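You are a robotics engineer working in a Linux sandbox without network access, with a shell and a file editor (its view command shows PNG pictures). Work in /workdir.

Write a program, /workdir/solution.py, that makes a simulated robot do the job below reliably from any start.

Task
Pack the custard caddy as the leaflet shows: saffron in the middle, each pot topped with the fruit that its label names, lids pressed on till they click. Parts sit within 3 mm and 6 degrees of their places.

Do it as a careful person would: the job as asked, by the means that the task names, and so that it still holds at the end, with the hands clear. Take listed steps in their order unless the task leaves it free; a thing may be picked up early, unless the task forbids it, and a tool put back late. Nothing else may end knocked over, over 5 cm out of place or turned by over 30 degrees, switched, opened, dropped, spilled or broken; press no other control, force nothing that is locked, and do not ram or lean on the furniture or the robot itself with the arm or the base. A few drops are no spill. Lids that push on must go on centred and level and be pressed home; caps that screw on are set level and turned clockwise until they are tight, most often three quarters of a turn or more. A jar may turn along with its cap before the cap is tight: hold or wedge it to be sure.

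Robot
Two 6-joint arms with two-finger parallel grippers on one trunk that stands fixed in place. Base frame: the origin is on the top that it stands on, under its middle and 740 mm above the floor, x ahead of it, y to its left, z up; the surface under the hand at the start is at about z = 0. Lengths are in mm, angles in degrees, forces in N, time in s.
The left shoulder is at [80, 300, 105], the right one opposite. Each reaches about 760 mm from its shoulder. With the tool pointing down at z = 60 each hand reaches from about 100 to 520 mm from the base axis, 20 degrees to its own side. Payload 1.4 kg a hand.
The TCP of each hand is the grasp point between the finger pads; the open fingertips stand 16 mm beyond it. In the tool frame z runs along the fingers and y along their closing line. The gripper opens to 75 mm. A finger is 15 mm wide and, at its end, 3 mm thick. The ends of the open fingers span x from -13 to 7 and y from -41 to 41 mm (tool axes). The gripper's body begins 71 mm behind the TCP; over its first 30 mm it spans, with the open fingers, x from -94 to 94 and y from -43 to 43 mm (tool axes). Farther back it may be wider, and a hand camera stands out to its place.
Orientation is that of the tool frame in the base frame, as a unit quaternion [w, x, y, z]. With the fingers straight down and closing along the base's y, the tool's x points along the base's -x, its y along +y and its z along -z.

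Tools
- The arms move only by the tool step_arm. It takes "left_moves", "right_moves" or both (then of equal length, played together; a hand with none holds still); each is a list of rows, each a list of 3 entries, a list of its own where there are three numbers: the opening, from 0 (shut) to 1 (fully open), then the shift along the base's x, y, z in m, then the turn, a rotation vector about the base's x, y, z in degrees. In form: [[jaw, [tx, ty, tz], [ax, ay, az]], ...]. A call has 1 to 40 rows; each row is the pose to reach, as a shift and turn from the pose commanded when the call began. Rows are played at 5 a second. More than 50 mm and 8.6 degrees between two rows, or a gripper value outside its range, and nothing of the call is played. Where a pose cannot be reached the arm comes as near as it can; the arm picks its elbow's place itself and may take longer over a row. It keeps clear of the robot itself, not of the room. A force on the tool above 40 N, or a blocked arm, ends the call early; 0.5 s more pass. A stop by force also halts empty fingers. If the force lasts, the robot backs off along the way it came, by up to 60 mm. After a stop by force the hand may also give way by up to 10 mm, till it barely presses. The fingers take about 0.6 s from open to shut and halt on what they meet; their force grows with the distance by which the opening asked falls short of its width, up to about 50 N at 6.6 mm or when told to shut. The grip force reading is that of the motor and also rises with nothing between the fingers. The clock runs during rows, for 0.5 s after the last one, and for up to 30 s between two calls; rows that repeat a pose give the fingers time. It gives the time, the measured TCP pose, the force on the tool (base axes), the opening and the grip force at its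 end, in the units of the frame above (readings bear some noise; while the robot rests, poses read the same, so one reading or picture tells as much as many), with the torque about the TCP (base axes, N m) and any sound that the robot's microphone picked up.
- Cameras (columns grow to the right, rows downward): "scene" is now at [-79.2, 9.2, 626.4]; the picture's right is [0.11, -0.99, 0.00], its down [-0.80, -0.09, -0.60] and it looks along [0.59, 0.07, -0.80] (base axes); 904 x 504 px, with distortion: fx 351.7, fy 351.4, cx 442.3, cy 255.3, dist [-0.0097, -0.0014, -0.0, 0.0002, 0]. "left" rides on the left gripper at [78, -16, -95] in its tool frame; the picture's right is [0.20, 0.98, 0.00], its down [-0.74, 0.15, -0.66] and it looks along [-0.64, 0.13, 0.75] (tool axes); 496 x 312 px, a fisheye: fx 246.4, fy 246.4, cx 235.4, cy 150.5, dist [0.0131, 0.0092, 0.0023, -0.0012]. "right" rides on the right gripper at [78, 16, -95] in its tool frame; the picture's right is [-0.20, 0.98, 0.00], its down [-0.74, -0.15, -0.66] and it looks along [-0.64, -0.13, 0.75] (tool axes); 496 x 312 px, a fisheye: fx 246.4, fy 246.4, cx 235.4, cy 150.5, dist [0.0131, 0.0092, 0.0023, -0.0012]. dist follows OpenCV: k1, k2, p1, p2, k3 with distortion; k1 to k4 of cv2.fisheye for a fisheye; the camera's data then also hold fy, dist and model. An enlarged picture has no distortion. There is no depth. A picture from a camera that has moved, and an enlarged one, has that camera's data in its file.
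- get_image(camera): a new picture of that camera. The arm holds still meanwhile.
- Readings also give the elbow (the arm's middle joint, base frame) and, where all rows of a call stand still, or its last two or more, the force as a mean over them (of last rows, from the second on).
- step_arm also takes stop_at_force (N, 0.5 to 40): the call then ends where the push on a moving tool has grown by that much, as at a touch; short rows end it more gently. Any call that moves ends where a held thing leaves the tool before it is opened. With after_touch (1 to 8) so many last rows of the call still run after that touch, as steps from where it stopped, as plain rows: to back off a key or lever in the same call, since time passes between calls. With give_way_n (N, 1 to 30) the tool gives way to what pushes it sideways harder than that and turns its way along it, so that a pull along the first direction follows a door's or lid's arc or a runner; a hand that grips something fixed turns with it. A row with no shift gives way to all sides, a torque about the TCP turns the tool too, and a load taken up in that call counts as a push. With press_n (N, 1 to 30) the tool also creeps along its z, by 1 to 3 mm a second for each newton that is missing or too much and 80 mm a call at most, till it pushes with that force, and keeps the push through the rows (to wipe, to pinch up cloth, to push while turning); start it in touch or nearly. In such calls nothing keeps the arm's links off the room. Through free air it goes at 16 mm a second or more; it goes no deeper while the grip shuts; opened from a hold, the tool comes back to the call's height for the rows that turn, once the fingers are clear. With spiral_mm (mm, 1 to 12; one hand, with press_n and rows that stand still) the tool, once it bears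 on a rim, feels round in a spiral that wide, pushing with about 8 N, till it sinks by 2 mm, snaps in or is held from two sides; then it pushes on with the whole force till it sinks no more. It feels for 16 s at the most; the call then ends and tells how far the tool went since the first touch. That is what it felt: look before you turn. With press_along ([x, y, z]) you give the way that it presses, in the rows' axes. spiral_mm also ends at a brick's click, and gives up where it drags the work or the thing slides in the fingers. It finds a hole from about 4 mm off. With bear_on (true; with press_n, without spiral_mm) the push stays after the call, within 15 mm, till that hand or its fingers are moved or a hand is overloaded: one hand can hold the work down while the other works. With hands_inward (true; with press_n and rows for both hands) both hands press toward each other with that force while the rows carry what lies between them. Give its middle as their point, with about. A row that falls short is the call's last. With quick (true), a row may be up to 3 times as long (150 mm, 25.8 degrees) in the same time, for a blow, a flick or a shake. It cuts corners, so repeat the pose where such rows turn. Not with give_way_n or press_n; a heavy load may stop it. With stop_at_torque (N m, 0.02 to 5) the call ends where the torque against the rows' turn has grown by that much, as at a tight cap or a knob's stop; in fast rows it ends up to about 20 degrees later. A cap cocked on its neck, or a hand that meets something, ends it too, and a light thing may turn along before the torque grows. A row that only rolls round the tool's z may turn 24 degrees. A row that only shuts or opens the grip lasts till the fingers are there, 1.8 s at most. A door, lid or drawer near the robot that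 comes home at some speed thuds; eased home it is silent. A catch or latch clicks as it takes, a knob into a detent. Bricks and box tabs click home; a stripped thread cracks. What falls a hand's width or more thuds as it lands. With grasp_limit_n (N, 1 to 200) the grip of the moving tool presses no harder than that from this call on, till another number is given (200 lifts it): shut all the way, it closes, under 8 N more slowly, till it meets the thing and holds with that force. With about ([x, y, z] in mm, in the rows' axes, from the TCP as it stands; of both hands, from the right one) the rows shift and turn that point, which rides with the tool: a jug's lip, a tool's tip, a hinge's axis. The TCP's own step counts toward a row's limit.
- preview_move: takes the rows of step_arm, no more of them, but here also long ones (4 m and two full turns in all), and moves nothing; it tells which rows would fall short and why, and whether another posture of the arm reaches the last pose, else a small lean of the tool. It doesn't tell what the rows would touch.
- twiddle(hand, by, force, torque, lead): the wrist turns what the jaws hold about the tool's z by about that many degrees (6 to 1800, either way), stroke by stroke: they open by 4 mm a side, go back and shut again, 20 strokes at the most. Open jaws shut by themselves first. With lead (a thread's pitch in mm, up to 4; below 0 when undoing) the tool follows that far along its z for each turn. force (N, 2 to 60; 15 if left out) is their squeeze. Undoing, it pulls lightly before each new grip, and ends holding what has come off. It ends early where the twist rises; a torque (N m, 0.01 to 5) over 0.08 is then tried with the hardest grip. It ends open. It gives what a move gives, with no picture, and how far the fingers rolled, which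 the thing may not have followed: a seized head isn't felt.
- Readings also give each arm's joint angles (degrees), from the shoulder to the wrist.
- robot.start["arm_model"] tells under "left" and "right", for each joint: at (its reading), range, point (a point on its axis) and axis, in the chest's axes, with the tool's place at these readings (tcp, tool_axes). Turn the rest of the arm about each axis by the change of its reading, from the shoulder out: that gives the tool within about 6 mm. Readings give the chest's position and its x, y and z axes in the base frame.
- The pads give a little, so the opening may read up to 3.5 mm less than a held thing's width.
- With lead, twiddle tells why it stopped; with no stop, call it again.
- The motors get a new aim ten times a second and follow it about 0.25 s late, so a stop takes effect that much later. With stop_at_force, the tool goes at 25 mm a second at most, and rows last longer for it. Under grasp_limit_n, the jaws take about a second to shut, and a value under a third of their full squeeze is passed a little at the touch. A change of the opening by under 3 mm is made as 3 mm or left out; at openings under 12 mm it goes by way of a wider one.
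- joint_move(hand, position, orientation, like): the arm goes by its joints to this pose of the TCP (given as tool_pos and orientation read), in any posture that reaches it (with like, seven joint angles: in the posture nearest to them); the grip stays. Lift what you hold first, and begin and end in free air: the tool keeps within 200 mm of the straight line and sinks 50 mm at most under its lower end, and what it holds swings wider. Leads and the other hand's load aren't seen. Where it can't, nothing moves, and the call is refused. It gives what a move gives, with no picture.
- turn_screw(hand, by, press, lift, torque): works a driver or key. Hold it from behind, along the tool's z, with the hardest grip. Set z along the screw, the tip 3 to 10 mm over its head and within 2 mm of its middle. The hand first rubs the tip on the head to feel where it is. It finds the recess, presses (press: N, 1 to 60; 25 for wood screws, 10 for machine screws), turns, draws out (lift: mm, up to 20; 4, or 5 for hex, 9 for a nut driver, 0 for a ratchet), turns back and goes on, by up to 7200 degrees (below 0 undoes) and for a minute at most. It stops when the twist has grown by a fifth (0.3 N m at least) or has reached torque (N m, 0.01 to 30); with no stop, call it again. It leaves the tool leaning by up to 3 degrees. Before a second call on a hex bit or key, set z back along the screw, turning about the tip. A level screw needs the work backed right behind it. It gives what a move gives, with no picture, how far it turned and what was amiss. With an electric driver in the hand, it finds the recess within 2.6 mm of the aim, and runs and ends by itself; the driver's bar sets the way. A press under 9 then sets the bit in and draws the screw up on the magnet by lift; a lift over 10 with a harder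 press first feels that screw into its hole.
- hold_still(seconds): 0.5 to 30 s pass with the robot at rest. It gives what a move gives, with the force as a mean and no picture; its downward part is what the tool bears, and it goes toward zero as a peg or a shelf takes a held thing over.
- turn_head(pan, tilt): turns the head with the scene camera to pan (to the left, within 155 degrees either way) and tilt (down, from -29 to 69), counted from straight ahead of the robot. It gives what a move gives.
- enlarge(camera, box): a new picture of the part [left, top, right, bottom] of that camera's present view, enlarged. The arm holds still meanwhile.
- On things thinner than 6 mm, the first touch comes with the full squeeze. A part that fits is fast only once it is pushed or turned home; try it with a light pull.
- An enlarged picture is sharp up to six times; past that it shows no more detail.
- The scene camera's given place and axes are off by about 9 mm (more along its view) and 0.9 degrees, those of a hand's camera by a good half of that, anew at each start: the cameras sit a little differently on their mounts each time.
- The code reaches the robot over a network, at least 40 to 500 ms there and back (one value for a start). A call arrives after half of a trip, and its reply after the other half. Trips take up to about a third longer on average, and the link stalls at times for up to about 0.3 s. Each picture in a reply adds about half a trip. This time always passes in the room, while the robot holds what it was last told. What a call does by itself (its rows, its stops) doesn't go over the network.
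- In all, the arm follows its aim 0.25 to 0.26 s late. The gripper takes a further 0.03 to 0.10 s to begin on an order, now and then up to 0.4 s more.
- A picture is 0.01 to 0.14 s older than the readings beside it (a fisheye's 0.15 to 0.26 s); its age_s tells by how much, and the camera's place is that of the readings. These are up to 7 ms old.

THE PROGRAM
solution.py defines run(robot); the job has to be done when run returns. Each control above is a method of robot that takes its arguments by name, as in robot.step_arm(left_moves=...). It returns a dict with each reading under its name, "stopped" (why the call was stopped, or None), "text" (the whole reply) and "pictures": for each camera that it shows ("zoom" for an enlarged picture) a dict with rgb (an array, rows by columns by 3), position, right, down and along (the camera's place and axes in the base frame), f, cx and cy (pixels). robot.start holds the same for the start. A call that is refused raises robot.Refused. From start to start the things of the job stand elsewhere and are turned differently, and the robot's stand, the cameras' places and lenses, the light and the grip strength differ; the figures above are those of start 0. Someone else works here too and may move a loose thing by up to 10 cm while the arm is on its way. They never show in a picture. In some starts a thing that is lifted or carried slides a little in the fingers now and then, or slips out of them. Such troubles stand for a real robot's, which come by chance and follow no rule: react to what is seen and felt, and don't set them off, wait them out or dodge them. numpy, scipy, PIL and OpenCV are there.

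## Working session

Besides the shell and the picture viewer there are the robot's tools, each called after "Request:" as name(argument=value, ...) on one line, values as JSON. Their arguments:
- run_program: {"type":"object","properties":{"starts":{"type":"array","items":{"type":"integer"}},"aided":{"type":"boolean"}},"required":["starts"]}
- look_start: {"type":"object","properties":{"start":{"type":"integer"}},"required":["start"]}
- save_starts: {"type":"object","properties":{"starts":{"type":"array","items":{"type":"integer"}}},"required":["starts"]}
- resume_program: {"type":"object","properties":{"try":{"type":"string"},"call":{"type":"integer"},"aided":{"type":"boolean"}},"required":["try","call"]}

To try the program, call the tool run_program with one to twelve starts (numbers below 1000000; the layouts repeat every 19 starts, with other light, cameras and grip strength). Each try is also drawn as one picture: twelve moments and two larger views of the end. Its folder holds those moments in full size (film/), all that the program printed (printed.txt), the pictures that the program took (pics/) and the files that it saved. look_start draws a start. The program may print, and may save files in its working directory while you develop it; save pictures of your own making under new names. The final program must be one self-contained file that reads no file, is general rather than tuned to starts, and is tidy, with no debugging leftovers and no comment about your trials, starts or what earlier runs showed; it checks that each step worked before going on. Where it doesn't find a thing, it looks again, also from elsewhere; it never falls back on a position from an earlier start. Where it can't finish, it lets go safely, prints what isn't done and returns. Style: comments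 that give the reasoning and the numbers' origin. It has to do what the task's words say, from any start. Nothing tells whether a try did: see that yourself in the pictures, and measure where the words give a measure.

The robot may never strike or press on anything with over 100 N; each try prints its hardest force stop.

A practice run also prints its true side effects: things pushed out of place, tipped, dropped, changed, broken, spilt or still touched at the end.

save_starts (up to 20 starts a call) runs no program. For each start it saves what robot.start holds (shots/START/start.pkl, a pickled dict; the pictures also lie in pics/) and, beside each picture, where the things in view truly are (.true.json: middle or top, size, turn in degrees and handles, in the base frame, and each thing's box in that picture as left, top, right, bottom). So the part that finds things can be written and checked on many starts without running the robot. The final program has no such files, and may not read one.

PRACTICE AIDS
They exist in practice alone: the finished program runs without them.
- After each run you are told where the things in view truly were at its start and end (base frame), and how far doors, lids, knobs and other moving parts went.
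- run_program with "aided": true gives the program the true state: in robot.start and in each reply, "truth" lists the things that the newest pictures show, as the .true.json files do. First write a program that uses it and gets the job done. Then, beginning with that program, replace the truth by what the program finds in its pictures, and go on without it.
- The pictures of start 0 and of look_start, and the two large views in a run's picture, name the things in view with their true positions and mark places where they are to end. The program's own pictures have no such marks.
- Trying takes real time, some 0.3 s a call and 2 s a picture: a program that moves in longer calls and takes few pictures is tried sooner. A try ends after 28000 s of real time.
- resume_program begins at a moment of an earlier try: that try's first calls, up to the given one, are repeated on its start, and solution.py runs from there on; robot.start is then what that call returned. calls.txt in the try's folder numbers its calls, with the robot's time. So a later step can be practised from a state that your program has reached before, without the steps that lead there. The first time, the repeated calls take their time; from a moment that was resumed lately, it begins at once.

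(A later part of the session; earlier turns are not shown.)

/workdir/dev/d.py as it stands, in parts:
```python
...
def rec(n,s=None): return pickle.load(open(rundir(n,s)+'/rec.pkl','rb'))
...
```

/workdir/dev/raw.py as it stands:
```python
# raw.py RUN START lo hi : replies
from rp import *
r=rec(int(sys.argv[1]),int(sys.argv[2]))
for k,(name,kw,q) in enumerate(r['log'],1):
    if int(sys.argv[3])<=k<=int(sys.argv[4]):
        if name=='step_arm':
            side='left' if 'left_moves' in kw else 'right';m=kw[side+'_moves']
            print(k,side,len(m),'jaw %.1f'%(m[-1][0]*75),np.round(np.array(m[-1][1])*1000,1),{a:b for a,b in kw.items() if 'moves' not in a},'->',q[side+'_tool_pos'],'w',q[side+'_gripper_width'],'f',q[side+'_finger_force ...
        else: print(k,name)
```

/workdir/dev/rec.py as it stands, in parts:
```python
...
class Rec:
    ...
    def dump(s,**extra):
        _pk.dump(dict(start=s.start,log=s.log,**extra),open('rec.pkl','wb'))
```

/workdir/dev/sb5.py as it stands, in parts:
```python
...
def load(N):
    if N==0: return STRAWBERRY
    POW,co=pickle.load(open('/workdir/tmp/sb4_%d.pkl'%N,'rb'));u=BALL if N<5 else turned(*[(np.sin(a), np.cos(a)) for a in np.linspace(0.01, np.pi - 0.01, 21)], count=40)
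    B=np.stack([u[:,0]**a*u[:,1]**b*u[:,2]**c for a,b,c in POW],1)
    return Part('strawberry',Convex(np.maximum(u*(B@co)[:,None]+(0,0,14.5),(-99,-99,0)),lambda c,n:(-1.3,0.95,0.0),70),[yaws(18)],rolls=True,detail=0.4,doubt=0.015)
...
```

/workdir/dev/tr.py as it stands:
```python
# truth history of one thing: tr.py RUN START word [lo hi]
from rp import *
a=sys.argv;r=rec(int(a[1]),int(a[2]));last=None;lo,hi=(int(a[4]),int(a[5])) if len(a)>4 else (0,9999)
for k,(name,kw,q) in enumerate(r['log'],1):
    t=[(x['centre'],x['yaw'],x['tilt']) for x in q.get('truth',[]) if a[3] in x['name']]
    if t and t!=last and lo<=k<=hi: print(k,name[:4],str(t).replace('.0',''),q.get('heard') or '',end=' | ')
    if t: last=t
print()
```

```bash
cd /workdir/dev && grep -v " caddy " ../runs/045_start248/trace.txt | head -120 | cut -c1-190; python3 tr.py 45 248 banana | cut -c1-2500
```

```text
343 nudge ('right', array([16.9,  9.8,  0. ]))
346 inspect banana sc 0.52 sh 1.00 d [ 1.3 -1.7 -0.2] [ 0.7 -1.4 -0.7] tilt 56
351 TROUBLE the banana can't be gripped where it lies
363 survey cad[334,-114,14] lem[334,68,20] lid[407,-513,31] lid[315,-590,26] lid[390,-431,31] lid[279,-438,31]
367 search 
367 fallen banana [ 374. -121.   45.] t90 0.75 1.00 0.82 TRUE off [-0.  0.  2.] t90
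375 pinpoint banana [ 376. -122.   45.] t89 -> t90 value 0.54 TRUE off [-2.  1.  2.] t90
378 placed apple sc 0.86 sh 1.00 d [ 0.8  0.1 -0. ] [ 0.1  1.5 -0.4] tilt 2 (0.86 0.86) TRUE tilt 0 z [55.0, 77.0] local [-50.   49.5  66. ] yaw 0 seen [-50.1  50.8  65.9] yaw -0
381 placed strawberry sc 0.78 sh 1.00 d [ 1.8  1.  -0. ] [ 0.   0.  -2.4] tilt 0 (0.78 0.72) TRUE tilt 0 z [55.0, 84.0] local [-50.  -50.5  69. ] yaw 2 seen [-50.9 -48.4  69.7] yaw -2
384 placed grape sc 0.48 sh 1.00 d [ 0.8 -0.3 -0. ] [ 0.   0.  40.5] tilt 0 (0.48 0.44) TRUE tilt 0 z [55.0, 77.0] local [ 50.  -50.5  66. ] yaw -112 seen [ 50.3 -49.2  65.9] yaw 40
387 placed pot sc 0.62 sh 0.99 d [ 1.  -0.4  0.3] [-0.   0.5 -0. ] tilt 0 (0.62 0.61) TRUE tilt 0 z [11.0, 64.0] local [50.  50.5 38. ] yaw -113 seen [50.5 51.  38. ] yaw 0
390 placed tin sc 0.72 sh 1.00 d [-0.6  0.3  1.4] [-0.3 -0.1  0. ] tilt 0 (0.72 0.73) TRUE tilt 0 z [11.0, 50.0] local [ 0.  -1.5 31. ] yaw -171 seen [-0.3 -0.6 31.8] yaw 0
390 nudge ('right', array([16.9,  9.8,  0. ]))
394 inspect banana sc 0.69 sh 1.00 d [ 1.9 -1.6 -0.1] [-0.1  0.3  0. ] tilt 90
402 TROUBLE the banana can't be gripped where it lies
414 survey cad[334,-114,14] lem[334,68,20] lid[407,-513,31] lid[315,-590,26] lid[390,-431,31] lid[279,-438,31]
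418 search 
418 fallen banana [ 393. -115.   44.] t0 0.76 1.00 0.90 TRUE off [-3. -0.  7.] t0
426 pinpoint banana [ 394. -116.   44.] t0 -> t1 value 0.57 TRUE off [-1.  2.  2.] t0
429 placed apple sc 0.84 sh 1.00 d [ 0.6  0.2 -0. ] [ 0.2  1.4 -0.5] tilt 1 (0.84 0.85) TRUE tilt 0 z [55.0, 77.0] local [-50.   49.5  66. ] yaw 0 seen [-50.2  50.7  65.9] yaw -0
432 placed strawberry sc 0.75 sh 1.00 d [ 0.9 -0.3 -0. ] [ 0.   0.  -1.1] tilt 0 (0.75 0.74) TRUE tilt 0 z [55.0, 84.0] local [-50.  -50.5  69. ] yaw 2 seen [-49.6 -49.2  69.6] yaw -1
435 placed grape sc 0.42 sh 1.00 d [ 0.1 -0.6 -0. ] [ 0.   0.  12.5] tilt 0 (0.42 0.41) TRUE tilt 0 z [55.0, 77.0] local [ 50.  -50.5  66. ] yaw -112 seen [ 50.7 -49.9  65.9] yaw 12
438 placed pot sc 0.63 sh 1.00 d [ 0.9 -0.3  0.3] [-0.1  0.9  0. ] tilt 1 (0.63 0.64) TRUE tilt 0 z [11.0, 64.0] local [50.  50.5 38. ] yaw -113 seen [50.3 50.9 38. ] yaw 0
441 placed tin sc 0.74 sh 1.00 d [-0.5  0.3  1.4] [-0.4 -0.1  0. ] tilt 0 (0.74 0.74) TRUE tilt 0 z [11.0, 50.0] local [ 0.  -1.5 31. ] yaw -171 seen [-0.3 -0.5 31.8] yaw -0
441 plan banana banana cost 7.8 right final (True, True, 0) lean 15 at [ 394. -114.   39.]
444 inspect banana sc 0.68 sh 1.00 d [ 2.4 -3.4 -0. ] [1.3 0.  0. ] tilt 1
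447 inspect banana sc 0.63 sh 1.00 d [-1.  0. -0.] [0.8 0.5 0. ] tilt 1
451 inspect banana sc 0.46 sh 1.00 d [ 0.4 -0.8 -0.1] [-0.8 -0.3 -0. ] tilt 1
451 before grip [1.1 1.3 0.5] [ 1.1  0.1 -0. ] F [0.6, 0.0, 0.1] w 48.9   
452 gripped w 22.4 f 15.6
454 in hand banana sc 0.85 sh 0.61 d [-0.4 -0.2 -0.4] [-0.9 -0.3 -0. ] tilt 1 (0.85 0.85)
456 in hand banana sc 0.73 sh 0.63 d [-0.4  0.4 -0.4] [-0.8  0.6 -0. ] tilt 0 (0.73 0.73)
459 in hand banana sc 0.80 sh 0.63 d [-0.4  0.3 -0.5] [-0.8  0.6  0. ] tilt 0 (0.80 0.80)
464 down [ 0.  -0.1  0.5] [-0.1  0.2  0.3] F [3.0, 1.7, 0.9] w 19.5 4.5  
467 placed banana sc 0.60 sh 1.00 d [ 4.7  2.2 -3.4] [ 8.  -7.9 -0. ] tilt 11 (0.45 0.60) TRUE tilt 0 z [55.0, 71.0] local [50.  51.5 63. ] yaw 145 seen [47.8 54.7 59.7] yaw 26
471 placed banana sc 0.47 sh 1.00 d [ 2.5  0.5 -0. ] [-0.2  0.4  0. ] tilt 0 (0.47 0.45) TRUE tilt 0 z [55.0, 71.0] local [50.  51.5 63. ] yaw 145 seen [49.6 52.5 63.1] yaw 26
471 plan banana banana cost 11.6 right final (True, True, 2) lean 22 at [ 388. -163.   63.]
473 inspect banana sc 0.41 sh 1.00 d [-1.4  1.1 -0. ] [ 0.1 -0.4  0. ] tilt 0
475 inspect banana sc 0.56 sh 1.00 d [-0.  -0.5  0. ] [ 0.4 -0.3  0. ] tilt 0
478 inspect banana sc 0.45 sh 1.00 d [-1.1  1.2  0. ] [0.5 0.  0. ] tilt 1
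483 inspect banana sc 0.57 sh 1.00 d [1.2 0.5 0.1] [-0.2  0.  -0. ] tilt 1
483 before grip [-0.7  0.3  2.5] [ 0.7 -0.   0.1] F [-2.2, -1.5, 3.2] w 36.5   
484 gripped w 19.4 f 3.9
485 TROUBLE the fingers missed the banana
496 survey cad[334,-114,14] lem[334,68,20] lid[407,-513,31] lid[315,-590,26] lid[390,-431,31] lid[279,-438,31]
500 search 
500 fallen banana [ 387. -160.   62.] t7 0.66 1.00 0.92 TRUE off [0. 1. 0.] t0
508 pinpoint banana [ 388. -161.   63.] t7 -> t3 value 0.51 TRUE off [-1.  2.  0.] t0
511 placed apple sc 0.83 sh 1.00 d [ 0.4 -0.  -0. ] [-0.9  1.2  0.3] tilt 2 (0.83 0.87) TRUE tilt 0 z [55.0, 77.0] local [-50.   49.5  66. ] yaw 0 seen [-50.   50.4  65.9] yaw 0
514 placed strawberry sc 0.73 sh 1.00 d [ 0.9  0.3 -0. ] [0.  0.  3.8] tilt 0 (0.73 0.74) TRUE tilt 0 z [55.0, 84.0] local [-50.  -50.5  69. ] yaw 2 seen [-50.2 -49.3  69.6] yaw 4
517 placed grape sc 0.39 sh 1.00 d [ 0.8 -0.1 -0. ] [ 0.   0.  -0.5] tilt 0 (0.39 0.42) TRUE tilt 0 z [55.0, 77.0] local [ 50.  -50.5  66. ] yaw -112 seen [ 50.1 -49.2  65.9] yaw -0
520 placed tin sc 0.70 sh 1.00 d [-0.5  0.4  1.4] [-0.2  0.   0. ] tilt 0 (0.70 0.72) TRUE tilt 0 z [11.0, 50.0] local [ 0.  -1.5 31. ] yaw -171 seen [-0.4 -0.6 31.8] yaw 0
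520 plan banana banana cost 9.2 right final (True, True, 3) lean 8 at [ 385. -159.   63.]
522 inspect banana sc 0.34 sh 1.00 d [ 3.6 -1.4 -0. ] [ 0.5 -0.1 -0. ] tilt 4
522 TROUBLE the banana isn't where it was
533 survey cad[334,-114,14] lem[334,68,20] lid[407,-513,31] lid[315,-590,26] lid[390,-431,31] lid[279,-438,31]
537 search 
537 fallen banana [ 389. -160.   59.] t7 0.72 1.00 0.95 TRUE off [ 2.  0. -3.] t0
545 pinpoint banana [ 389. -161.   60.] t8 -> t7 value 0.49 TRUE off [-1.  2.  1.] t0
548 placed apple sc 0.80 sh 1.00 d [0.7 0.3 0. ] [-0.6  1.1 -0.1] tilt 1 (0.80 0.86) TRUE tilt 0 z [55.0, 77.0] local [-50.   49.5  66. ] yaw 0 seen [-50.3  50.7  65.9] yaw -0
551 placed strawberry sc 0.71 sh 1.00 d [ 0.9  0.5 -0. ] [0.  0.  3.3] tilt 0 (0.71 0.73) TRUE tilt 0 z [55.0, 84.0] local [-50.  -50.5  69. ] yaw 2 seen [-50.4 -49.2  69.6] yaw 3
554 placed grape sc 0.53 sh 1.00 d [ 0.8 -0.6 -0. ] [ 0.   0.  27.3] tilt 0 (0.53 0.46) TRUE tilt 0 z [55.0, 77.0] local [ 50.  -50.5  66. ] yaw -112 seen [ 50.6 -49.2  65.9] yaw 27
557 placed tin sc 0.77 sh 1.00 d [-0.5 -0.4 -0.4] [-0.3 -0.4  0. ] tilt 0 (0.77 0.73) TRUE tilt 0 z [11.0, 50.0] local [ 0.  -1.5 31. ] yaw -171 seen [ 0.4 -0.6 30. ] yaw 0
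557 plan banana banana cost 10.2 right final (True, True, 2) lean 8 at [ 385. -158.   64.]
559 inspect banana sc 0.58 sh 1.00 d [ 2.1 -1.9 -0.2] [ 9.6 -2.5 -0.7] tilt 17
561 inspect banana sc 0.49 sh 1.00 d [ 0.8 -2.2 -0.1] [6.4 1.5 0.1] tilt 23
564 inspect banana sc 0.43 sh 1.00 d [-0.2  0.4 -0.2] [8.5 8.3 2.9] tilt 33
567 placed banana sc 0.34 sh 1.00 d [ 1.   2.4 -0.1] [ 0.4  0.  -0. ] tilt 0 (0.34 0.38) TRUE tilt 0 z [55.0, 71.0] local [48.  50.5 63. ] yaw 145 seen [47.7 51.  63.1] yaw 93
570 inspect banana sc 0.39 sh 1.00 d [ 1.9  3.3 -0.1] [ 0.4 -1.   0. ] tilt 1
571 inspect banana sc 0.46 sh 1.00 d [ 1.9  3.4 -0.1] [ 0.  -0.5  0. ] tilt 0
575 inspect banana sc 0.48 sh 1.00 d [-0.7 -0.4  0.1] [ 0. -0.  0.] tilt 1
575 before grip [-0.1  1.3 -0.1] [-0.2 -0.2 -0.1] F [0.4, 1.0, 0.6] w 36.8   
576 gripped w 27.0 f 1.4
578 in hand banana sc 0.36 sh 0.81 d [ 1.4 -0.5 -0.3] [0.  0.8 0. ] tilt 0 (0.36 0.40)
578 TROUBLE the banana doesn't sit in the fingers as it should
596 survey cad[334,-114,14] lem[334,68,20] ban[402,-265,8] lid[407,-513,31] lid[315,-590,26] lid[390,-431,31] lid[279,-438,31]
602 pinpoint banana [ 402. -265.    8.] t0 -> t27 value 0.51 TRUE off [1. 5. 3.] t0
605 placed apple sc 0.80 sh 1.00 d [0.7 0.3 0. ] [-0.3  1.2 -0.2] tilt 1 (0.80 0.82) TRUE tilt 0 z [55.0, 77.0] local [-50.   49.5  66. ] yaw 0 seen [-50.3  50.7  65.9] yaw -0
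608 placed strawberry sc 0.73 sh 1.00 d [ 1.1  0.2 -0. ] [0.  0.  3.8] tilt 0 (0.73 0.74) TRUE tilt 0 z [55.0, 84.0] local [-50.  -50.5  69. ] yaw 2 seen [-50.1 -49.1  69.6] yaw 4
611 placed grape sc 0.52 sh 1.00 d [ 0.8 -0.7 -0. ] [ 0.   0.  29.9] tilt 0 (0.52 0.42) TRUE tilt 0 z [55.0, 77.0] local [ 50.  -50.5  66. ] yaw -112 seen [ 50.7 -49.2  65.9] yaw 30
614 placed pot sc 0.58 sh 1.00 d [0.7 0.4 0.2] [-0.1  0.8 -0. ] tilt 1 (0.58 0.60) TRUE tilt 0 z [11.0, 64.0] local [49.  50.5 38. ] yaw -116 seen [49.7 50.7 37.9] yaw 0
617 placed tin sc 0.71 sh 1.00 d [-0.3  0.5  1.3] [-0.4  0.1  0. ] tilt 0 (0.71 0.71) TRUE tilt 0 z [11.0, 50.0] local [ 0.  -1.5 31. ] yaw -171 seen [-0.4 -0.3 31.7] yaw 0
617 plan banana banana cost 7.4 right final (True, True, 0) lean 15 at [ 402. -262.   11.]
619 inspect banana sc 0.54 sh 1.00 d [ 1.1 -3.2 -0.2] [-5.6  3.   1.1] tilt 21
621 inspect banana sc 0.59 sh 1.00 d [-0.3  2.2 -0.8] [-4.5 -2.2 -1. ] tilt 17
624 inspect banana sc 0.66 sh 1.00 d [-1.  -3.  -1.4] [ 2.5 -2.3 -0.5] tilt 20
626 inspect banana sc 0.67 sh 1.00 d [ 0.3 -2.7 -1.7] [-0.1 -2.1 -0.7] tilt 21
628 inspect banana sc 0.63 sh 1.00 d [-0.1 -0.7 -1.2] [ 0.6 -0.9 -0.2] tilt 22
628 before grip [-0.9  0.7  2. ] [-0.3  1.   0.2] F [1.1, 0.2, -0.5] w 49.0   
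629 gripped w 28.2 f 0.9
631 in hand banana sc 0.56 sh 0.71 d [-1.1 -0.7  0.1] [-0.4  0.1 -0. ] tilt 22 (0.56 0.58)
634 in hand banana sc 0.56 sh 0.71 d [ 0.9 -0.5  0.6] [-0.  0. -0.] tilt 1 (0.56 0.55)
637 in hand banana sc 0.54 sh 0.71 d [ 0.9 -0.5  0.6] [ 0.5 -0.4 -0. ] tilt 1 (0.54 0.60)
643 down [ 0.  -0.1 -0.3] [-0.1 -0.1 -0.1] F [1.6, 0.4, 0.3] w 23.3 1.5  
646 placed banana sc 0.59 sh 0.89 d [0.4 0.5 0. ] [0.1 0.2 0. ] tilt 0 (0.59 0.67) TRUE tilt 0 z [55.0, 71.0] local [50.  48.5 63. ] yaw 32 seen [49.5 50.5 63.2] yaw -155
650 placed banana sc 0.41 sh 1.00 d [ 0.2 -0.2 -0.1] [-0.5  0.1 -0. ] tilt 1 (0.41 0.40) TRUE tilt 0 z [55.0, 71.0] local [50.  48.5 63. ] yaw 32 seen [50.2 50.2 63.1] yaw -155
650 plan lid apple cost 2.8 right final (True, True, 0) lean 15 at [ 315. -590.   26.]
652 inspect lid sc 0.72 sh 1.00 d [-0.6 -1.2  1.4] [-0.6  0.4  0.1] tilt 10
654 inspect lid sc 0.66 sh 1.00 d [1.  1.  0.2] [-0.  0.  0.] tilt 10
657 inspect lid sc 0.66 sh 0.99 d [-0.8 -0.4  0.2] [-0.  -0.1 -0. ] tilt 10
657 before grip [ 0.5  1.8 -1.3] [ 0.5  0.4 -0.1] F [0.4, 0.0, 0.1] w 75.0   
658 gripped w 57.9 f 5.3
660 in hand lid sc 0.73 sh 0.86 d [ 0.  -0.4  0.3] [-0.2  0.4  0.1] tilt 10 (0.73 0.73)
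664 in hand lid sc 0.59 sh 0.85 d [0.2 0.3 0.4] [-0.3 -0.2  0. ] tilt 0 (0.59 0.60)
667 in hand lid sc 0.67 sh 0.87 d [0.2 0.3 0.4] [-0.4 -0.2  0. ] tilt 0 (0.67 0.67)
670 above [-0.8 -0.4 -0.3] [ 0.1  0.3 -0. ] F [0.4, 0.2, -0.8] w 59.0   
671 down [-1.   0.1 -0.3] [-0.1  0.1  0. ] F [-0.2, -0.8, 0.1] w 59.0   
675 placed lid sc 0.76 sh 1.00 d [-0.6  0.6  1.5] [ 0.1 -0.1 -0. ] tilt 0 (0.76 0.77) TRUE tilt 0 z [58.0, 101.0] local [-50.   48.5  80. ] yaw -120 seen [-50.6  49.4  79.1] yaw -140
679 above [-1.3 -0.1  1.2] [ 0.1 -0.   0.2] F [1.2, 1.1, 2.1] w 0.5   
683 pressed True 
684 plan lid banana cost 3.8 right final (True, True, 0) lean 8 at [ 390. -431.   31.]
686 inspect lid sc 0.72 sh 1.00 d [-0.  -1.4  0.5] [-0.  -0.3  0. ] tilt 0
688 inspect lid sc 0.63 sh 1.00 d [-0.5  0.7 -0.2] [-0.1  0.2 -0. ] tilt 0
693 inspect lid sc 0.60 sh 0.98 d [0.4 0.1 0.3] [-0.1 -0.   0. ] tilt 0
693 before grip [-1.   0.3 -1.3] [ 0.2  0.2 -0.2] F [-0.5, -0.3, -0.1] w 75.0   
694 gripped w 57.9 f 5.4
696 in hand lid sc 0.50 sh 0.87 d [0.1 0.  0.1] [ 0.3  0.4 -0. ] tilt 0 (0.50 0.50)
698 in hand lid sc 0.67 sh 0.86 d [-0. -0. -0.] [ 0.5 -0.1 -0. ] tilt 0 (0.67 0.67)
701 in hand lid sc 0.69 sh 0.86 d [-0.   0.1  0. ] [ 0.2  0.2 -0. ] tilt 1 (0.69 0.69)
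704 above [ 0.2 -0.7  0.1] [ 0.1 -0.1 -0.2] F [1.7, 1.1, -0.3] w 59.0   
1 hold [([350, -111, 44], 97, 123)]  | 9 step [([359, -109, 43], 105, 90)]  | 60 step [([380, -103, 37], 117, 0)]  | 110 step [([381, -103, 37], 117, 0)]  | 111 step [([382, -102, 80], 120, 1)]  | 113 step [([371, -148, 83], 55, 1)]  | 115 enla [([371, -149, 83], 55, 1)]  | 116 step [([371, -149, 71], 55, 1)]  | 119 step [([371, -150, 65], 55, 1)]  | 120 step [([373, -150, 65], 55, 1)]  | 121 step [([372, -150, 67], 55, 1)]  | 123 step [([372, -150, 63], 55, 0)]  | 140 step [([372, -149, 63], 53, 0)]  | 142 step [([371, -148, 63], 55, 0)]  | 234 step [([374, -148, 63], 55, 0)]  | 235 step [([374, -147, 103], 55, 0)]  | 237 step [([375, -147, 113], 55, 0)]  | 238 step [([339, -215, 82], -21, 23)]  | 239 step [([340, -223, 85], -100, 23)]  | 240 step [([388, -254, 42], -164, 7)]  | 241 step [([385, -254, 31], -164, 7)]  | 242 step [([385, -253, 8], -164, 0)]  | 287 step [([384, -253, 8], -165, 0)]  | 288 step [([386, -254, 50], -165, 0)]  | 290 step [([370, -190, 105], -102, 13)]  | 291 step [([365, -152, 89], -54, 21)]  | 294 step [([367, -150, 78], -54, 22)]  | 297 step [([366, -150, 67], -54, 22)]  | 298 step [([370, -149, 63], -58, 1)]  | 299 step [([370, -149, 63], -57, 0)]  | 300 step [([369, -150, 63], -58, 0)]  | 363 step [([369, -150, 63], -57, 0)]  | 
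```

```bash
cd /workdir/dev && python3 raw.py 45 248 100 124 | cut -c1-200; python3 raw.py 45 248 140 143 | cut -c1-200;  python3 raw.py 45 248 233 237 | cut -c1-200; python3 raw.py 45 248 286 301 | cut -c1-200; python3 - <<'E'
from rp import *
r=rec(45,248)
print(r['log'][109][1]);print(r['log'][109][2]['text'][:1500])
E
```

```text
100 right 21 jaw 49.0 [27.4 -1.2 27.2] {} -> [366.9, -131.0, 147.1] w 48.9 f 0.2 F [-1.4, -0.4, 0.0]  
101 right 3 jaw 49.0 [7.6 5.  3.8] {} -> [374.5, -125.8, 149.8] w 48.9 f 0.1 F [0.1, 0.4, -0.6]  
102 enlarge
103 right 4 jaw 49.0 [ -0.    6.5 -54.5] {} -> [375.8, -119.7, 98.9] w 48.9 f 0.0 F [2.2, 0.1, 0.8]  
104 enlarge
105 enlarge
106 right 7 jaw 49.0 [ -1.    7.6 -29.7] {} -> [374.9, -113.1, 70.0] w 48.9 f 0.1 F [0.3, -0.2, 0.5]  
107 right 5 jaw 49.0 [ -0.4   5.3 -18.5] {} -> [374.5, -107.8, 50.8] w 48.9 f 0.0 F [-0.2, -0.3, 0.5]  
108 right 3 jaw 49.0 [4.5 1.1 7.4] {} -> [377.3, -106.7, 53.3] w 48.9 f 0.1 F [0.6, 0.0, 0.1]  
109 enlarge
110 right 4 jaw 0.0 [-0.8 -0.7 -2.8] {'grasp_limit_n': 1} -> [377.2, -106.2, 53.3] w 22.4 f 15.6 F [-2.6, -2.4, 0.0]  
111 right 8 jaw 0.0 [ 1.  -0.2 44.3] {} -> [379.2, -107.0, 96.1] w 19.5 f 6.0 F [-3.4, -1.3, -2.4]  
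112 enlarge
113 right 19 jaw 0.0 [-11.2 -42.2   4.7] {} -> [366.8, -148.5, 99.8] w 19.5 f 5.4 F [0.7, 0.7, 0.3]  
114 enlarge
115 enlarge
116 right 4 jaw 0.0 [  0.   -0.9 -15.2] {} -> [366.9, -148.2, 87.3] w 19.5 f 6.0 F [2.0, 0.3, 0.7]  
117 enlarge
118 enlarge
119 right 3 jaw 0.0 [ 0.3 -1.1 -3.2] {} -> [366.7, -149.4, 82.3] w 19.5 f 5.9 F [1.0, 1.2, -0.7]  
120 right 3 jaw 0.0 [ 0.9  0.9 -1.9] {} -> [368.7, -149.8, 81.4] w 19.5 f 6.3 F [1.3, 1.1, -0.3]  
121 right 3 jaw 0.0 [-0.9  0.6  3.3] {} -> [367.7, -148.8, 83.5] w 19.5 f 5.7 F [3.0, 1.7, 0.9]  
122 enlarge
123 right 4 jaw 33.5 [-0.7  0.  -1.3] {} -> [367.4, -149.3, 83.3] w 33.5 f 0.1 F [0.8, -0.4, 0.1]  
124 enlarge
140 right 3 jaw 37.0 [ 3.7  2.2 -2.4] {} -> [364.0, -148.8, 81.3] w 36.5 f 0.0 F [-2.2, -1.5, 3.2]  
141 enlarge
142 right 4 jaw 0.0 [1.1 0.2 4.2] {'grasp_limit_n': 1} -> [368.2, -148.8, 78.2] w 19.4 f 3.9 F [-3.7, -0.8, 0.4]  
143 right 4 jaw 33.5 [0. 0. 0.] {} -> [367.7, -148.3, 76.8] w 33.8 f 0.1 F [0.5, 0.5, -0.6]  
233 enlarge
234 right 4 jaw 0.0 [0.6 1.  1.9] {'grasp_limit_n': 1} -> [365.1, -145.3, 80.9] w 27.0 f 1.4 F [-0.1, 1.1, 0.5]  
235 right 8 jaw 0.0 [ 0.8 -0.1 43.8] {} -> [365.1, -145.6, 121.0] w 27.0 f 1.3 F [0.2, 0.7, -0.4]  
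236 enlarge
237 right 4 jaw 0.0 [-0.  -0.3 10.2] {} -> [366.3, -144.6, 130.7] w 27.0 f 0.9 F [0.3, 0.0, -0.8]  
286 enlarge
287 right 4 jaw 0.0 [ 0.2 -0.5  0.3] {'grasp_limit_n': 1} -> [385.3, -259.5, 21.8] w 28.2 f 0.9 F [1.5, 0.1, -0.7]  
288 right 8 jaw 0.0 [ 1.5 -0.5 43.9] {} -> [387.3, -259.9, 63.8] w 28.2 f 0.9 F [-0.4, 0.7, -1.2]  
289 enlarge
290 right 21 jaw 0.0 [-15.7  70.3  51.6] {} -> [371.0, -190.5, 118.7] w 28.2 f 1.0 F [-1.0, -0.9, -0.9]  
291 right 15 jaw 0.0 [ -8.2  41.5 -17.6] {} -> [363.8, -150.1, 102.4] w 28.2 f 1.0 F [-0.6, 0.5, 0.4]  
292 enlarge
293 enlarge
294 right 4 jaw 0.0 [ 1.   1.7 -7.6] {} -> [365.3, -147.7, 91.9] w 28.2 f 1.4 F [0.9, -1.1, 0.3]  
295 enlarge
296 enlarge
297 right 4 jaw 0.0 [ -0.9  -0.4 -15.3] {} -> [364.1, -147.5, 80.6] w 28.2 f 0.9 F [-0.6, -1.2, 0.5]  
298 right 3 jaw 0.0 [ 1.4 -1.4  0.9] {} -> [365.6, -148.7, 79.7] w 23.3 f 4.4 F [-0.4, 0.2, 1.9]  
299 right 3 jaw 0.0 [-1.2  0.1  1.7] {} -> [365.5, -148.9, 80.0] w 23.3 f 4.6 F [1.4, 0.9, 0.6]  
300 right 3 jaw 0.0 [-1.8  0.5  0. ] {} -> [364.5, -148.5, 79.9] w 23.3 f 4.9 F [1.6, 0.4, 0.3]  
301 enlarge
{'right_moves': [[0.6533333333333333, [-0.0007792463767057711, -0.0007324949174766858, -0.0027949263709533055], [-0.11525693917374401, 0.5471779710004504, 0.02927812698825027]], [0.0, [-0.0007792463767057711, -0.0007324949174766858, -0.0027949263709533055], [-0.11525693917374401, 0.5471779710004504, 0.02927812698825027]], [0.0, [-0.0007792463767057711, -0.0007324949174766858, -0.0027949263709533055], [-0.11525693917374401, 0.5471779710004504, 0.02927812698825027]], [0.0, [-0.0007792463767057711, -0.0007324949174766858, -0.0027949263709533055], [-0.11525693917374401, 0.5471779710004504, 0.02927812698825027]]], 'grasp_limit_n': 1}
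t: 758.5
left_tool_pos: [260.2, 373.6, 335.3]
left_orientation: [0.372, -0.162, 0.911, 0.072]
left_force: [0.2, 0.1, -0.2]
left_mean force: [0.16, -0.14, 0.05]
left_wrist_torque: [-0.01, 0.0, -0.02]
left_gripper_width: 68.2
left_finger_force: 0.1
left_joint angles: [-19.4, -24.1, 0.0, 78.4, 81.2, 91.2, 0.3]
left_elbow: [-23.4, 270.9, 346.2]
right_tool_pos: [377.2, -106.2, 53.3]
right_orientation: [0.107, -0.672, 0.725, 0.105]
right_force: [-2.6, -2.4, 0.0]
right_mean force: [0.21, 0.21, 0.43]
right_wrist_torque: [0.02, 0.01, 0.0]
right_gripper_width: 22.4
right_finger_force: 15.6
right_joint angles: [30.3, 20.0, 0.0, 96.5, 53.9, 75.5, -54.1]
right_elbow: [155.0, -244.0, 352.8]
right joints allow a turn about the tool's z of: [180.0, -60.0]
chest position: [-0.2, -0.0, 105.0]
chest axes: [[1.0, 0.0, 0.0], [0.0, 1.0, 0.0], [0.0, 0.0, 1.0]]
head pan, tilt: [0.1, 56.1]
```

```bash
cd /workdir/dev && cat > gr1.py <<'E'
from rp import *
import glob,collections
rows=[]
for dd in sorted(glob.glob('/workdir/runs/0[2-9]*_start*')):
    n=int(dd.split('/')[-1][:3])
    if n<27: continue
    try: r=pickle.load(open(dd+'/rec.pkl','rb'))
    except Exception: continue
    prev={'left':None,'right':None};w={'left':75,'right':75};t=0
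    for k,(name,kw,q) in enumerate(r['log'],1):
        if name!='step_arm':continue
        side='left' if 'left_moves' in kw else 'right'
        if 'grasp_limit_n' in kw:
            L=kw['grasp_limit_n'];tgt=kw[side+'_moves'][-1][0]*75
            rows.append((n,int(dd.split('start')[-1].split('_')[0]),k,side,L,prev[side],w[side],tgt,q[side+'_gripper_width'],q[side+'_finger_force'],q['t']-t))
            prev[side]=L
        w[side]=q[side+'_gripper_width'];t=q['t']
pickle.dump(rows,open('/workdir/tmp/gr1.pkl','wb'))
for L in (1,2,3,4):
    R=[x for x in rows if x[4]==L];print('limit',L,len(R),np.percentile([x[9] for x in R],[5,50,90,97,100]) if R else '')
    for x in R:
        if x[9]>L+5: print('   ',x)
E
python3 gr1.py
```

```text
limit 1 32 [ 0.955  2.65   6.03  15.607 15.7  ]
    (33, 224, 18, 'left', 1, 1, 43.5, 0.0, 35.0, 6.2, 2.5)
    (33, 224, 166, 'right', 1, 1, 46.9, 0.0, 28.1, 6.1, 3.1000000000000227)
    (44, 245, 30, 'left', 1, 1, 48.9, 0.0, 23.1, 15.7, 3.6999999999999886)
    (45, 248, 110, 'right', 1, 10, 48.9, 0.0, 22.4, 15.6, 3.3999999999999773)
limit 2 14 [1.76  5.05  6.27  6.483 6.6  ]
limit 3 456 [ 1.9  4.4  6.8  7.3 21. ]
    (30, 16, 325, 'left', 3, 20, 50.4, 0.0, 22.5, 21.0, 3.3999999999999773)
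    (31, 205, 276, 'left', 3, 20, 50.4, 0.0, 20.4, 8.7, 4.0)
    (31, 206, 436, 'right', 3, 3, 41.8, 0.0, 21.0, 19.6, 2.8999999999999773)
    (31, 207, 324, 'left', 3, 3, 39.0, 0.0, 27.9, 18.3, 2.8999999999999773)
    (31, 212, 499, 'left', 3, 3, 37.6, 0.0, 21.8, 16.0, 3.199999999999932)
    (32, 221, 338, 'left', 3, 3, 37.8, 0.0, 25.8, 17.4, 3.1000000000000227)
    (37, 233, 619, 'left', 3, 3, 55.6, 0.0, 0.0, 16.6, 4.900000000000091)
limit 4 236 [ 2.975  4.75   6.6    7.2   43.5  ]
    (30, 24, 424, 'right', 4, 3, 75.0, 0.0, 54.6, 17.5, 3.5)
    (37, 231, 669, 'left', 4, 3, 74.6, 0.0, 0.0, 42.9, 6.099999999999909)
    (37, 231, 741, 'right', 4, 4, 75.0, 0.0, 0.0, 43.0, 6.399999999999864)
    (37, 235, 927, 'left', 4, 4, 75.0, 0.0, 0.0, 43.5, 6.7000000000000455)
```

```bash
cd /workdir/dev && ls ../runs/044_start245 | grep -v "dbg_\|state_"; grep -il "broken" ../runs/*/*.txt | head; for a in "44 245 27 36" "30 16 322 328" "31 205 274 279" "31 206 434 439" "31 207 322 327" "31 212 497 502" "32 221 336 341" "30 24 422 427"; do echo == $a; python3 raw.py $a | grep -v enlarge | cut -c1-150; done; cat ../runs/044_start245/trace.txt | grep -v " caddy " | head -30 | cut -c1-150
```

```text
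calls.txt
film
film.png
pics
printed.txt
rec.pkl
solution.py
trace.txt
== 44 245 27 36
27 left 5 jaw 49.0 [  3.9   1.5 -17.5] {} -> [265.4, 338.8, 31.5] w 48.9 f 0.0 F [0.2, 0.4, 0.1]  
28 left 3 jaw 49.0 [2.1 0.5 3.3] {} -> [267.4, 339.3, 32.7] w 48.9 f 0.0 F [-0.6, 0.0, -0.2]  
30 left 4 jaw 0.0 [-0.8 -0.2 -1.1] {'grasp_limit_n': 1} -> [267.0, 338.8, 32.2] w 23.1 f 15.7 F [-1.3, -1.2, -0.3]  
31 left 8 jaw 0.0 [ 0.9  0.8 43.3] {} -> [267.3, 339.4, 74.3] w 23.1 f 5.2 F [-2.4, -0.8, -1.7]  
33 left 21 jaw 0.0 [ 122.2 -330.3   51.8] {} -> [390.0, 9.9, 127.1] w 23.1 f 5.2 F [0.2, 0.5, 0.0]  
34 left 5 jaw 0.0 [-25.8 -63.9  -9.3] {} -> [365.6, -52.8, 118.6] w 23.1 f 5.2 F [2.3, -2.1, 1.4]  
36 left 18 jaw 0.0 [ 12.1 249.7 -64.2] {} -> [376.4, 195.2, 53.5] w 23.1 f 4.9 F [-2.0, 1.9, -1.3]  
== 30 16 322 328
323 left 4 jaw 49.0 [ 3.  -0.3  3.9] {} -> [229.6, 259.7, 22.6] w 50.4 f 0.1 F [-1.0, 0.3, -0.4]  
325 left 4 jaw 0.0 [-0.6  0.2 -0.9] {'grasp_limit_n': 3} -> [229.5, 259.8, 22.5] w 22.5 f 21.0 F [-1.0, -0.6, -0.4]  
326 left 8 jaw 0.0 [ 1.9  0.2 42.9] {} -> [230.6, 259.3, 63.6] w 22.3 f 6.3 F [0.7, -0.5, 0.0]  
328 left 12 jaw 0.0 [ -43.9 -182.7  -15.7] {} -> [188.3, 78.2, 49.5] w 22.3 f 6.1 F [-0.9, 0.5, 0.0]  
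== 31 205 274 279
274 left 5 jaw 49.0 [  4.4   1.1 -17.5] {} -> [259.3, 269.6, 34.1] w 50.4 f 0.1 F [0.4, -1.2, 1.1]  
276 left 4 jaw 0.0 [1.3 0.1 1.8] {'grasp_limit_n': 3} -> [259.7, 269.2, 35.1] w 20.4 f 8.7 F [-1.0, -0.1, -0.1]  
277 left 4 jaw 33.5 [0. 0. 0.] {} -> [259.9, 269.1, 35.1] w 33.2 f 0.1 F [-0.6, -0.3, -0.7]  
278 left 17 jaw 33.5 [ 0.1  0.9 99.8] {} -> [260.7, 270.0, 134.0] w 33.2 f 0.1 F [-0.5, 0.1, -1.2]  
279 left 9 jaw 33.5 [ -2.3 102.3 200.7] {} -> [258.6, 371.5, 335.8] w 33.2 f 0.1 F [0.0, -0.4, -1.4]  
== 31 206 434 439
434 right 5 jaw 43.0 [ -0.3  -0.1 -20.5] {} -> [217.0, -379.0, 19.9] w 41.8 f 0.2 F [-0.5, 0.6, 0.3]  
436 right 4 jaw 0.0 [ 0.4 -0.2  0.4] {'grasp_limit_n': 3} -> [216.8, -379.1, 18.6] w 21.0 f 19.6 F [0.5, -0.4, 0.6]  
437 right 8 jaw 0.0 [ 1.2 -0.5 42.8] {} -> [217.8, -379.1, 59.4] w 21.2 f 6.2 F [0.1, -0.3, -0.2]  
439 right 21 jaw 0.0 [ 59.4 270.7  42.6] {} -> [276.6, -109.5, 102.4] w 21.2 f 6.0 F [-1.2, -0.6, -0.7]  
== 31 207 322 327
322 left 5 jaw 38.0 [  0.6  -3.  -21.7] {} -> [269.1, 44.9, 83.6] w 39.0 f 0.1 F [0.5, 0.1, 0.3]  
324 left 4 jaw 0.0 [ 1.7 -0.5  2.2] {'grasp_limit_n': 3} -> [270.1, 45.0, 83.4] w 27.9 f 18.3 F [-1.0, 1.6, -0.4]  
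325 left 8 jaw 0.0 [ 0.9  0.7 43.8] {} -> [271.9, 45.1, 122.8] w 28.2 f 6.2 F [0.2, -0.4, -2.0]  
327 left 4 jaw 0.0 [ -2.    1.2 -19.6] {} -> [268.5, 46.3, 106.9] w 28.2 f 6.2 F [1.0, -0.4, -0.4]  
== 31 212 497 502
497 left 3 jaw 37.0 [1.3 2.  1.7] {} -> [415.8, -40.8, 83.6] w 37.6 f 0.1 F [-2.8, 1.4, 0.0]  
499 left 4 jaw 0.0 [-0.2 -0.5 -2.2] {'grasp_limit_n': 3} -> [415.4, -40.0, 81.1] w 21.8 f 16.0 F [3.4, -1.8, 1.1]  
500 left 4 jaw 33.5 [0. 0. 0.] {} -> [414.9, -41.3, 80.9] w 33.8 f 0.1 F [1.4, -0.5, 0.4]  
501 left 11 jaw 33.5 [ 0.5  1.9 56.7] {} -> [415.5, -38.9, 137.6] w 33.8 f 0.1 F [-2.0, 1.4, -1.5]  
502 left 21 jaw 33.5 [-157.4  412.4  195.4] {} -> [259.7, 373.3, 331.7] w 33.8 f 0.1 F [0.6, -0.1, 0.6]  
== 32 221 336 341
336 left 6 jaw 38.0 [  1.8   1.8 -28.3] {} -> [304.4, 161.2, 80.9] w 37.8 f 0.1 F [-0.4, 0.1, 0.1]  
338 left 4 jaw 0.0 [ 0.8 -0.8  1.5] {'grasp_limit_n': 3} -> [304.9, 161.0, 80.4] w 25.8 f 17.4 F [-0.6, 0.0, 1.9]  
339 left 8 jaw 0.0 [ 0.8  0.7 43.6] {} -> [306.1, 162.2, 120.5] w 26.5 f 7.2 F [0.2, -0.3, -0.2]  
341 left 4 jaw 0.0 [ -6.6  -1.2 -13.7] {} -> [299.5, 160.8, 109.5] w 26.5 f 6.6 F [1.1, -0.8, 0.7]  
== 30 24 422 427
422 right 9 jaw 75.0 [ -2.3  -1.9 -46.9] {} -> [234.2, -472.7, 28.3] w 75.0 f 0.0 F [0.9, -0.7, 0.7]  
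424 right 4 jaw 0.0 [ 0.2 -0.3  1.7] {'grasp_limit_n': 4} -> [234.5, -472.3, 28.3] w 54.6 f 17.5 F [0.5, 0.2, 0.2]  
425 right 8 jaw 0.0 [ 1.5 -0.6 43.4] {} -> [234.9, -472.7, 68.8] w 56.3 f 7.3 F [0.8, -0.5, -0.2]  
427 right 21 jaw 0.0 [165.5 165.5  36.7] {} -> [400.1, -309.2, 108.4] w 56.3 f 8.2 F [-3.6, 0.9, -2.3]  
280 inspect banana sc 0.75 sh 1.00 d [1.6 1.4 1.1] [-0.2  0.2  0. ] tilt 0
282 inspect banana sc 0.80 sh 1.00 d [-0.5 -0.8  0.7] [0.2 0.2 0. ] tilt 1
285 inspect banana sc 0.85 sh 1.00 d [-0.7  0.5 -0. ] [ 0.2 -0.3 -0. ] tilt 1
287 inspect banana sc 0.84 sh 1.00 d [-0.   0.9  0.2] [ 0.1 -0.  -0. ] tilt 1
287 before grip [ 1.1 -1.1 -0.8] [-0.   0.1  0.3] F [1.0, 0.4, -0.5] w 49.2   
288 gripped w 24.0 f 3.7
290 in hand banana sc 0.82 sh 0.57 d [-0.1  0.1 -0. ] [ 0.3 -0.2 -0. ] tilt 1 (0.82 0.82)
293 in hand banana sc 0.78 sh 0.60 d [-0.3 -0.1 -0.1] [ 0.3  0.3 -0. ] tilt 1 (0.78 0.75)
300 inspect banana sc 0.76 sh 1.00 d [-0.8  0.9  0.6] [ 1.1 -0.1  0. ] tilt 1
302 inspect banana sc 0.77 sh 1.00 d [-0.7  0.3  0.4] [-0.7 -0.2 -0. ] tilt 0
306 inspect banana sc 0.84 sh 1.00 d [-0.5 -0.2  0.3] [0.2 0.2 0. ] tilt 1
306 before grip [ 0.6  0.4 -0.8] [-0.2 -0.1 -0.1] F [-0.6, 0.0, -0.2] w 48.9   
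307 gripped w 23.1 f 15.7
309 in hand banana sc 0.89 sh 0.56 d [-0.1 -0.3 -0.2] [-0.3  0.6  0. ] tilt 1 (0.89 0.89)
312 in hand banana sc 0.80 sh 0.59 d [-0.3  0.  -0.2] [0.9 0.3 0. ] tilt 1 (0.80 0.78)
318 inspect banana sc 0.80 sh 1.00 d [-0.8  1.4 -0.3] [ 0.4 -0.3  0. ] tilt 1
320 inspect banana sc 0.71 sh 1.00 d [-0.5  0.9 -1.1] [ 0.9 -0.7 -0. ] tilt 2
326 inspect banana sc 0.78 sh 1.00 d [ 0.2 -0.6  1.1] [-0.1  0.5  0. ] tilt 1
326 before grip [-0.6  1.2 -2.3] [ 0.2 -0.2 -0.1] F [-1.1, 0.7, -0.2] w 49.2   
327 gripped w 25.5 f 1.0
329 in hand banana sc 0.82 sh 0.54 d [-0.4  0.1 -0.2] [-0.1  0.9  0. ] tilt 1 (0.82 0.82)
331 in hand banana sc 0.82 sh 0.54 d [-0.1  0.4 -0.2] [0.7 1.1 0. ] tilt 0 (0.82 0.82)
338 inspect banana sc 0.78 sh 1.00 d [-2.8  0.1 -0.5] [ 1.1 -0.1 -0. ] tilt 1
340 inspect banana sc 0.72 sh 1.00 d [-0.8  0.   0.3] [-0.7  0.   0. ] tilt 0
344 inspect banana sc 0.81 sh 1.00 d [-0.4  0.4  0.4] [-0.2 -0.3 -0. ] tilt 0
344 before grip [-0.1 -0.5 -0.4] [0.1 0.3 0.1] F [0.3, -0.4, 1.0] w 48.6   
345 gripped w 26.7 f 1.2
347 in hand banana sc 0.87 sh 0.60 d [-0.2 -0.1 -0.1] [-0.6  0.3 -0. ] tilt 0 (0.87 0.88)
350 in hand banana sc 0.79 sh 0.61 d [-0.1  0.2 -0. ] [0.5 0.3 0. ] tilt 0 (0.79 0.80)
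356 inspect banana sc 0.76 sh 1.00 d [-2.6  0.7 -0.8] [ 0.3 -0.  -0. ] tilt 0
```

```bash
cd /workdir && sed -n '448,456p' runs/045_start248/calls.txt | cut -c1-150; wc -l runs/045_start248/calls.txt; python3 -c "
import pickle
for x in pickle.load(open('tmp/gr1.pkl','rb')):
    if x[4]<=2: print(x[:3],x[4],x[6:10],end=' | ')
"; echo; cat > solution.py <<'E'
def run(robot):
    r = robot.hold_still(seconds=0.5)
    print(r["right_gripper_width"], r["right_finger_force"])
E
```

```text
448 752.4 s step_arm
449 754.0 s step_arm
450 755.1 s step_arm
451 755.2 s enlarge
452 758.5 s step_arm
453 761.5 s step_arm
454 761.6 s enlarge
455 766.8 s step_arm
456 766.9 s enlarge
786 runs/045_start248/calls.txt
(33, 224, 12) 1 (48.5, 0.0, 35.4, 5.2) | (33, 224, 15) 1 (55.4, 0.0, 35.4, 4.5) | (33, 224, 18) 1 (43.5, 0.0, 35.0, 6.2) | (33, 224, 21) 1 (55.4, 0.0, 35.4, 5.3) | (33, 224, 24) 1 (45.3, 0.0, 35.9, 1.9) | (33, 224, 27) 1 (47.8, 0.0, 35.6, 4.1) | (33, 224, 30) 1 (53.6, 0.0, 35.9, 1.0) | (33, 224, 33) 2 (46.9, 0.0, 35.4, 6.6) | (33, 224, 36) 2 (49.5, 0.0, 35.4, 6.3) | (33, 224, 39) 2 (41.4, 0.0, 35.9, 1.9) | (33, 224, 42) 2 (51.8, 0.0, 35.4, 6.2) | (33, 224, 45) 2 (49.5, 0.0, 35.4, 5.8) | (33, 224, 48) 2 (46.5, 0.0, 35.4, 6.1) | (33, 224, 51) 2 (52.4, 0.0, 35.4, 5.2) | (33, 224, 96) 1.5 (43.7, 30.0, 35.4, 5.2) | (33, 224, 99) 1.5 (55.4, 30.0, 35.4, 5.0) | (33, 224, 102) 1.5 (48.3, 30.0, 35.9, 1.1) | (33, 224, 105) 1.5 (42.8, 30.0, 35.4, 6.1) | (33, 224, 108) 1.5 (50.4, 30.0, 35.9, 1.9) | (33, 224, 111) 1.5 (52.9, 30.0, 35.4, 5.5) | (33, 224, 114) 1.5 (50.4, 30.0, 35.4, 5.8) | (33, 224, 148) 1 (42.8, 0.0, 30.8, 0.8) | (33, 224, 151) 1 (48.8, 0.0, 30.1, 1.6) | (33, 224, 154) 1 (37.3, 0.0, 30.6, 1.7) | (33, 224, 157) 1 (49.5, 0.0, 29.4, 4.7) | (33, 224, 160) 1 (39.3, 0.0, 30.6, 1.6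) | (33, 224, 163) 1 (41.6, 0.0, 29.9, 2.8) | (33, 224, 166) 1 (46.9, 0.0, 28.1, 6.1) | (33, 224, 169) 2 (41.4, 0.0, 29.7, 1.5) | (33, 224, 172) 2 (43.7, 0.0, 28.5, 4.9) | (33, 224, 175) 2 (35.4, 0.0, 29.2, 3.0) | (33, 224, 178) 2 (46.0, 0.0, 28.3, 5.7) | (33, 224, 181) 2 (43.2, 0.0, 29.0, 3.3) | (33, 224, 184) 2 (39.8, 0.0, 28.8, 4.1) | (33, 224, 187) 2 (46.7, 0.0, 29.2, 2.5) | (33, 224, 232) 1.5 (37.3, 24.0, 28.1, 5.0) | (33, 224, 235) 1.5 (50.1, 24.0, 28.5, 2.6) | (33, 224, 238) 1.5 (42.6, 24.0, 27.8, 5.8) | (33, 224, 241) 1.5 (36.8, 24.0, 27.8, 5.4) | (33, 224, 244) 1.5 (43.9, 24.0, 29.2, 1.8) | (33, 224, 247) 1.5 (46.2, 24.0, 28.8, 2.8) | (33, 224, 250) 1.5 (43.7, 24.0, 29.0, 1.7) | (44, 245, 11) 1 (49.2, 0.0, 24.0, 3.7) | (44, 245, 30) 1 (48.9, 0.0, 23.1, 15.7) | (44, 245, 50) 1 (49.2, 0.0, 25.5, 1.0) | (44, 245, 68) 1 (48.6, 0.0, 26.7, 1.2) | (44, 245, 87) 1 (48.6, 0.0, 23.4, 5.4) | (44, 245, 105) 1 (49.5, 0.0, 25.8, 1.9) | (44, 245, 123) 1 (48.9, 0.0, 24.3, 2.5) | (44, 245, 141) 1 (49.5, 0.0, 25.8, 1.7) | (44, 245, 159) 1 (48.9, 0.0, 24.3, 3.2) | (44, 245, 176) 1 (49.5, 0.0, 25.8, 1.9) | (44, 245, 196) 1 (48.9, 0.0, 23.4, 4.1) | (44, 245, 213) 1 (48.6, 0.0, 26.7, 1.5) | (44, 245, 231) 1 (48.9, 0.0, 23.4, 4.6) | (44, 245, 248) 1 (48.6, 0.0, 26.7, 1.1) | (44, 245, 266) 1.5 (48.6, 0.0, 24.6, 3.1) | (44, 245, 284) 1.5 (49.5, 0.0, 25.2, 2.2) | (44, 245, 301) 1.5 (49.2, 0.0, 27.3, 1.1) | (44, 245, 318) 1.5 (49.2, 0.0, 25.8, 2.2) | (44, 245, 335) 1.5 (48.9, 0.0, 24.6, 3.0) | (44, 245, 353) 1.5 (48.6, 0.0, 22.2, 2.4) | (44, 245, 370) 1.5 (48.9, 0.0, 23.4, 2.8) | (44, 245, 387) 1.5 (48.6, 0.0, 22.8, 5.1) | (44, 245, 409) 1.5 (48.9, 0.0, 25.2, 2.0) | (44, 245, 427) 1.5 (49.2, 0.0, 25.5, 1.7) | (45, 248, 110) 1 (48.9, 0.0, 22.4, 15.6) | (45, 248, 142) 1 (36.5, 0.0, 19.4, 3.9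) | (45, 248, 234) 1 (36.8, 0.0, 27.0, 1.4) | (45, 248, 287) 1 (49.0, 0.0, 28.2, 0.9) | 
```

Request:
resume_program(try="045_start248", call=451)

```text
start 248: the program ran to its end; ended at 756 s after 1 calls; force stops 0; side effects: none; picture: runs/046_start248/film.png
truly, at the start (base frame, mm): custard caddy middle [317.0, -100.0, 15.0], turned -90.0 degrees; saffron tin middle [234.0, 286.0, 30.0], turned -171.0 degrees; custard pot middle [177.0, 111.0, 32.0], turned 10.0 degrees; custard pot middle [289.0, 169.0, 37.0], turned 169.0 degrees; custard pot middle [160.0, 211.0, 27.0], turned 101.0 degrees; custard pot middle [368.0, 171.0, 37.0], turned 90.0 degrees; ripe strawberry middle [147.0, -181.0, 14.0], turned 153.0 degrees; seedless grape middle [161.0, -249.0, 11.0], turned 36.0 degrees; apple piece middle [238.0, -302.0, 21.0], turned -143.0 degrees; banana slice middle [235.0, 34.0, 13.0], turned 9.0 degrees; dome lid middle [262.0, -424.0, 32.0], turned 98.0 degrees; dome lid middle [297.0, -576.0, 27.0], turned 19.0 degrees; dome lid middle [373.0, -417.0, 32.0], turned 87.0 degrees; dome lid middle [390.0, -500.0, 32.0], turned -113.0 degrees; pot board middle [318.0, 175.0, 5.0], turned -90.0 degrees; lid board middle [323.0, -419.0, 5.0], turned -93.0 degrees
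truly, at the end (base frame, mm): custard caddy middle [318.0, -100.0, 15.0], turned -90.0 degrees; saffron tin middle [319.0, -100.0, 31.0], turned 99.0 degrees; custard pot middle [371.0, -150.0, 38.0], turned 157.0 degrees; custard pot middle [369.0, -50.0, 38.0], turned -176.0 degrees; custard pot middle [270.0, -49.0, 38.0], turned -55.0 degrees; custard pot middle [269.0, -150.0, 38.0], turned 10.0 degrees; ripe strawberry middle [270.0, -50.0, 69.0], turned -88.0 degrees; seedless grape middle [270.0, -150.0, 66.0], turned 158.0 degrees; apple piece middle [370.0, -50.0, 66.0], turned -90.0 degrees; banana slice middle [380.0, -103.0, 37.0], turned 117.0 degrees; dome lid middle [297.0, -576.0, 27.0], turned 19.0 degrees; dome lid middle [373.0, -417.0, 32.0], turned 87.0 degrees; caddy leaflet middle [562.0, -98.0, 133.0], turned -90.0 degrees; lemon wedge middle [318.0, 83.0, 20.0], turned 175.0 degrees; pot board middle [318.0, 175.0, 5.0], turned -90.0 degrees; lid board middle [323.0, -419.0, 5.0], turned -93.0 degrees
48.9 0.1
```

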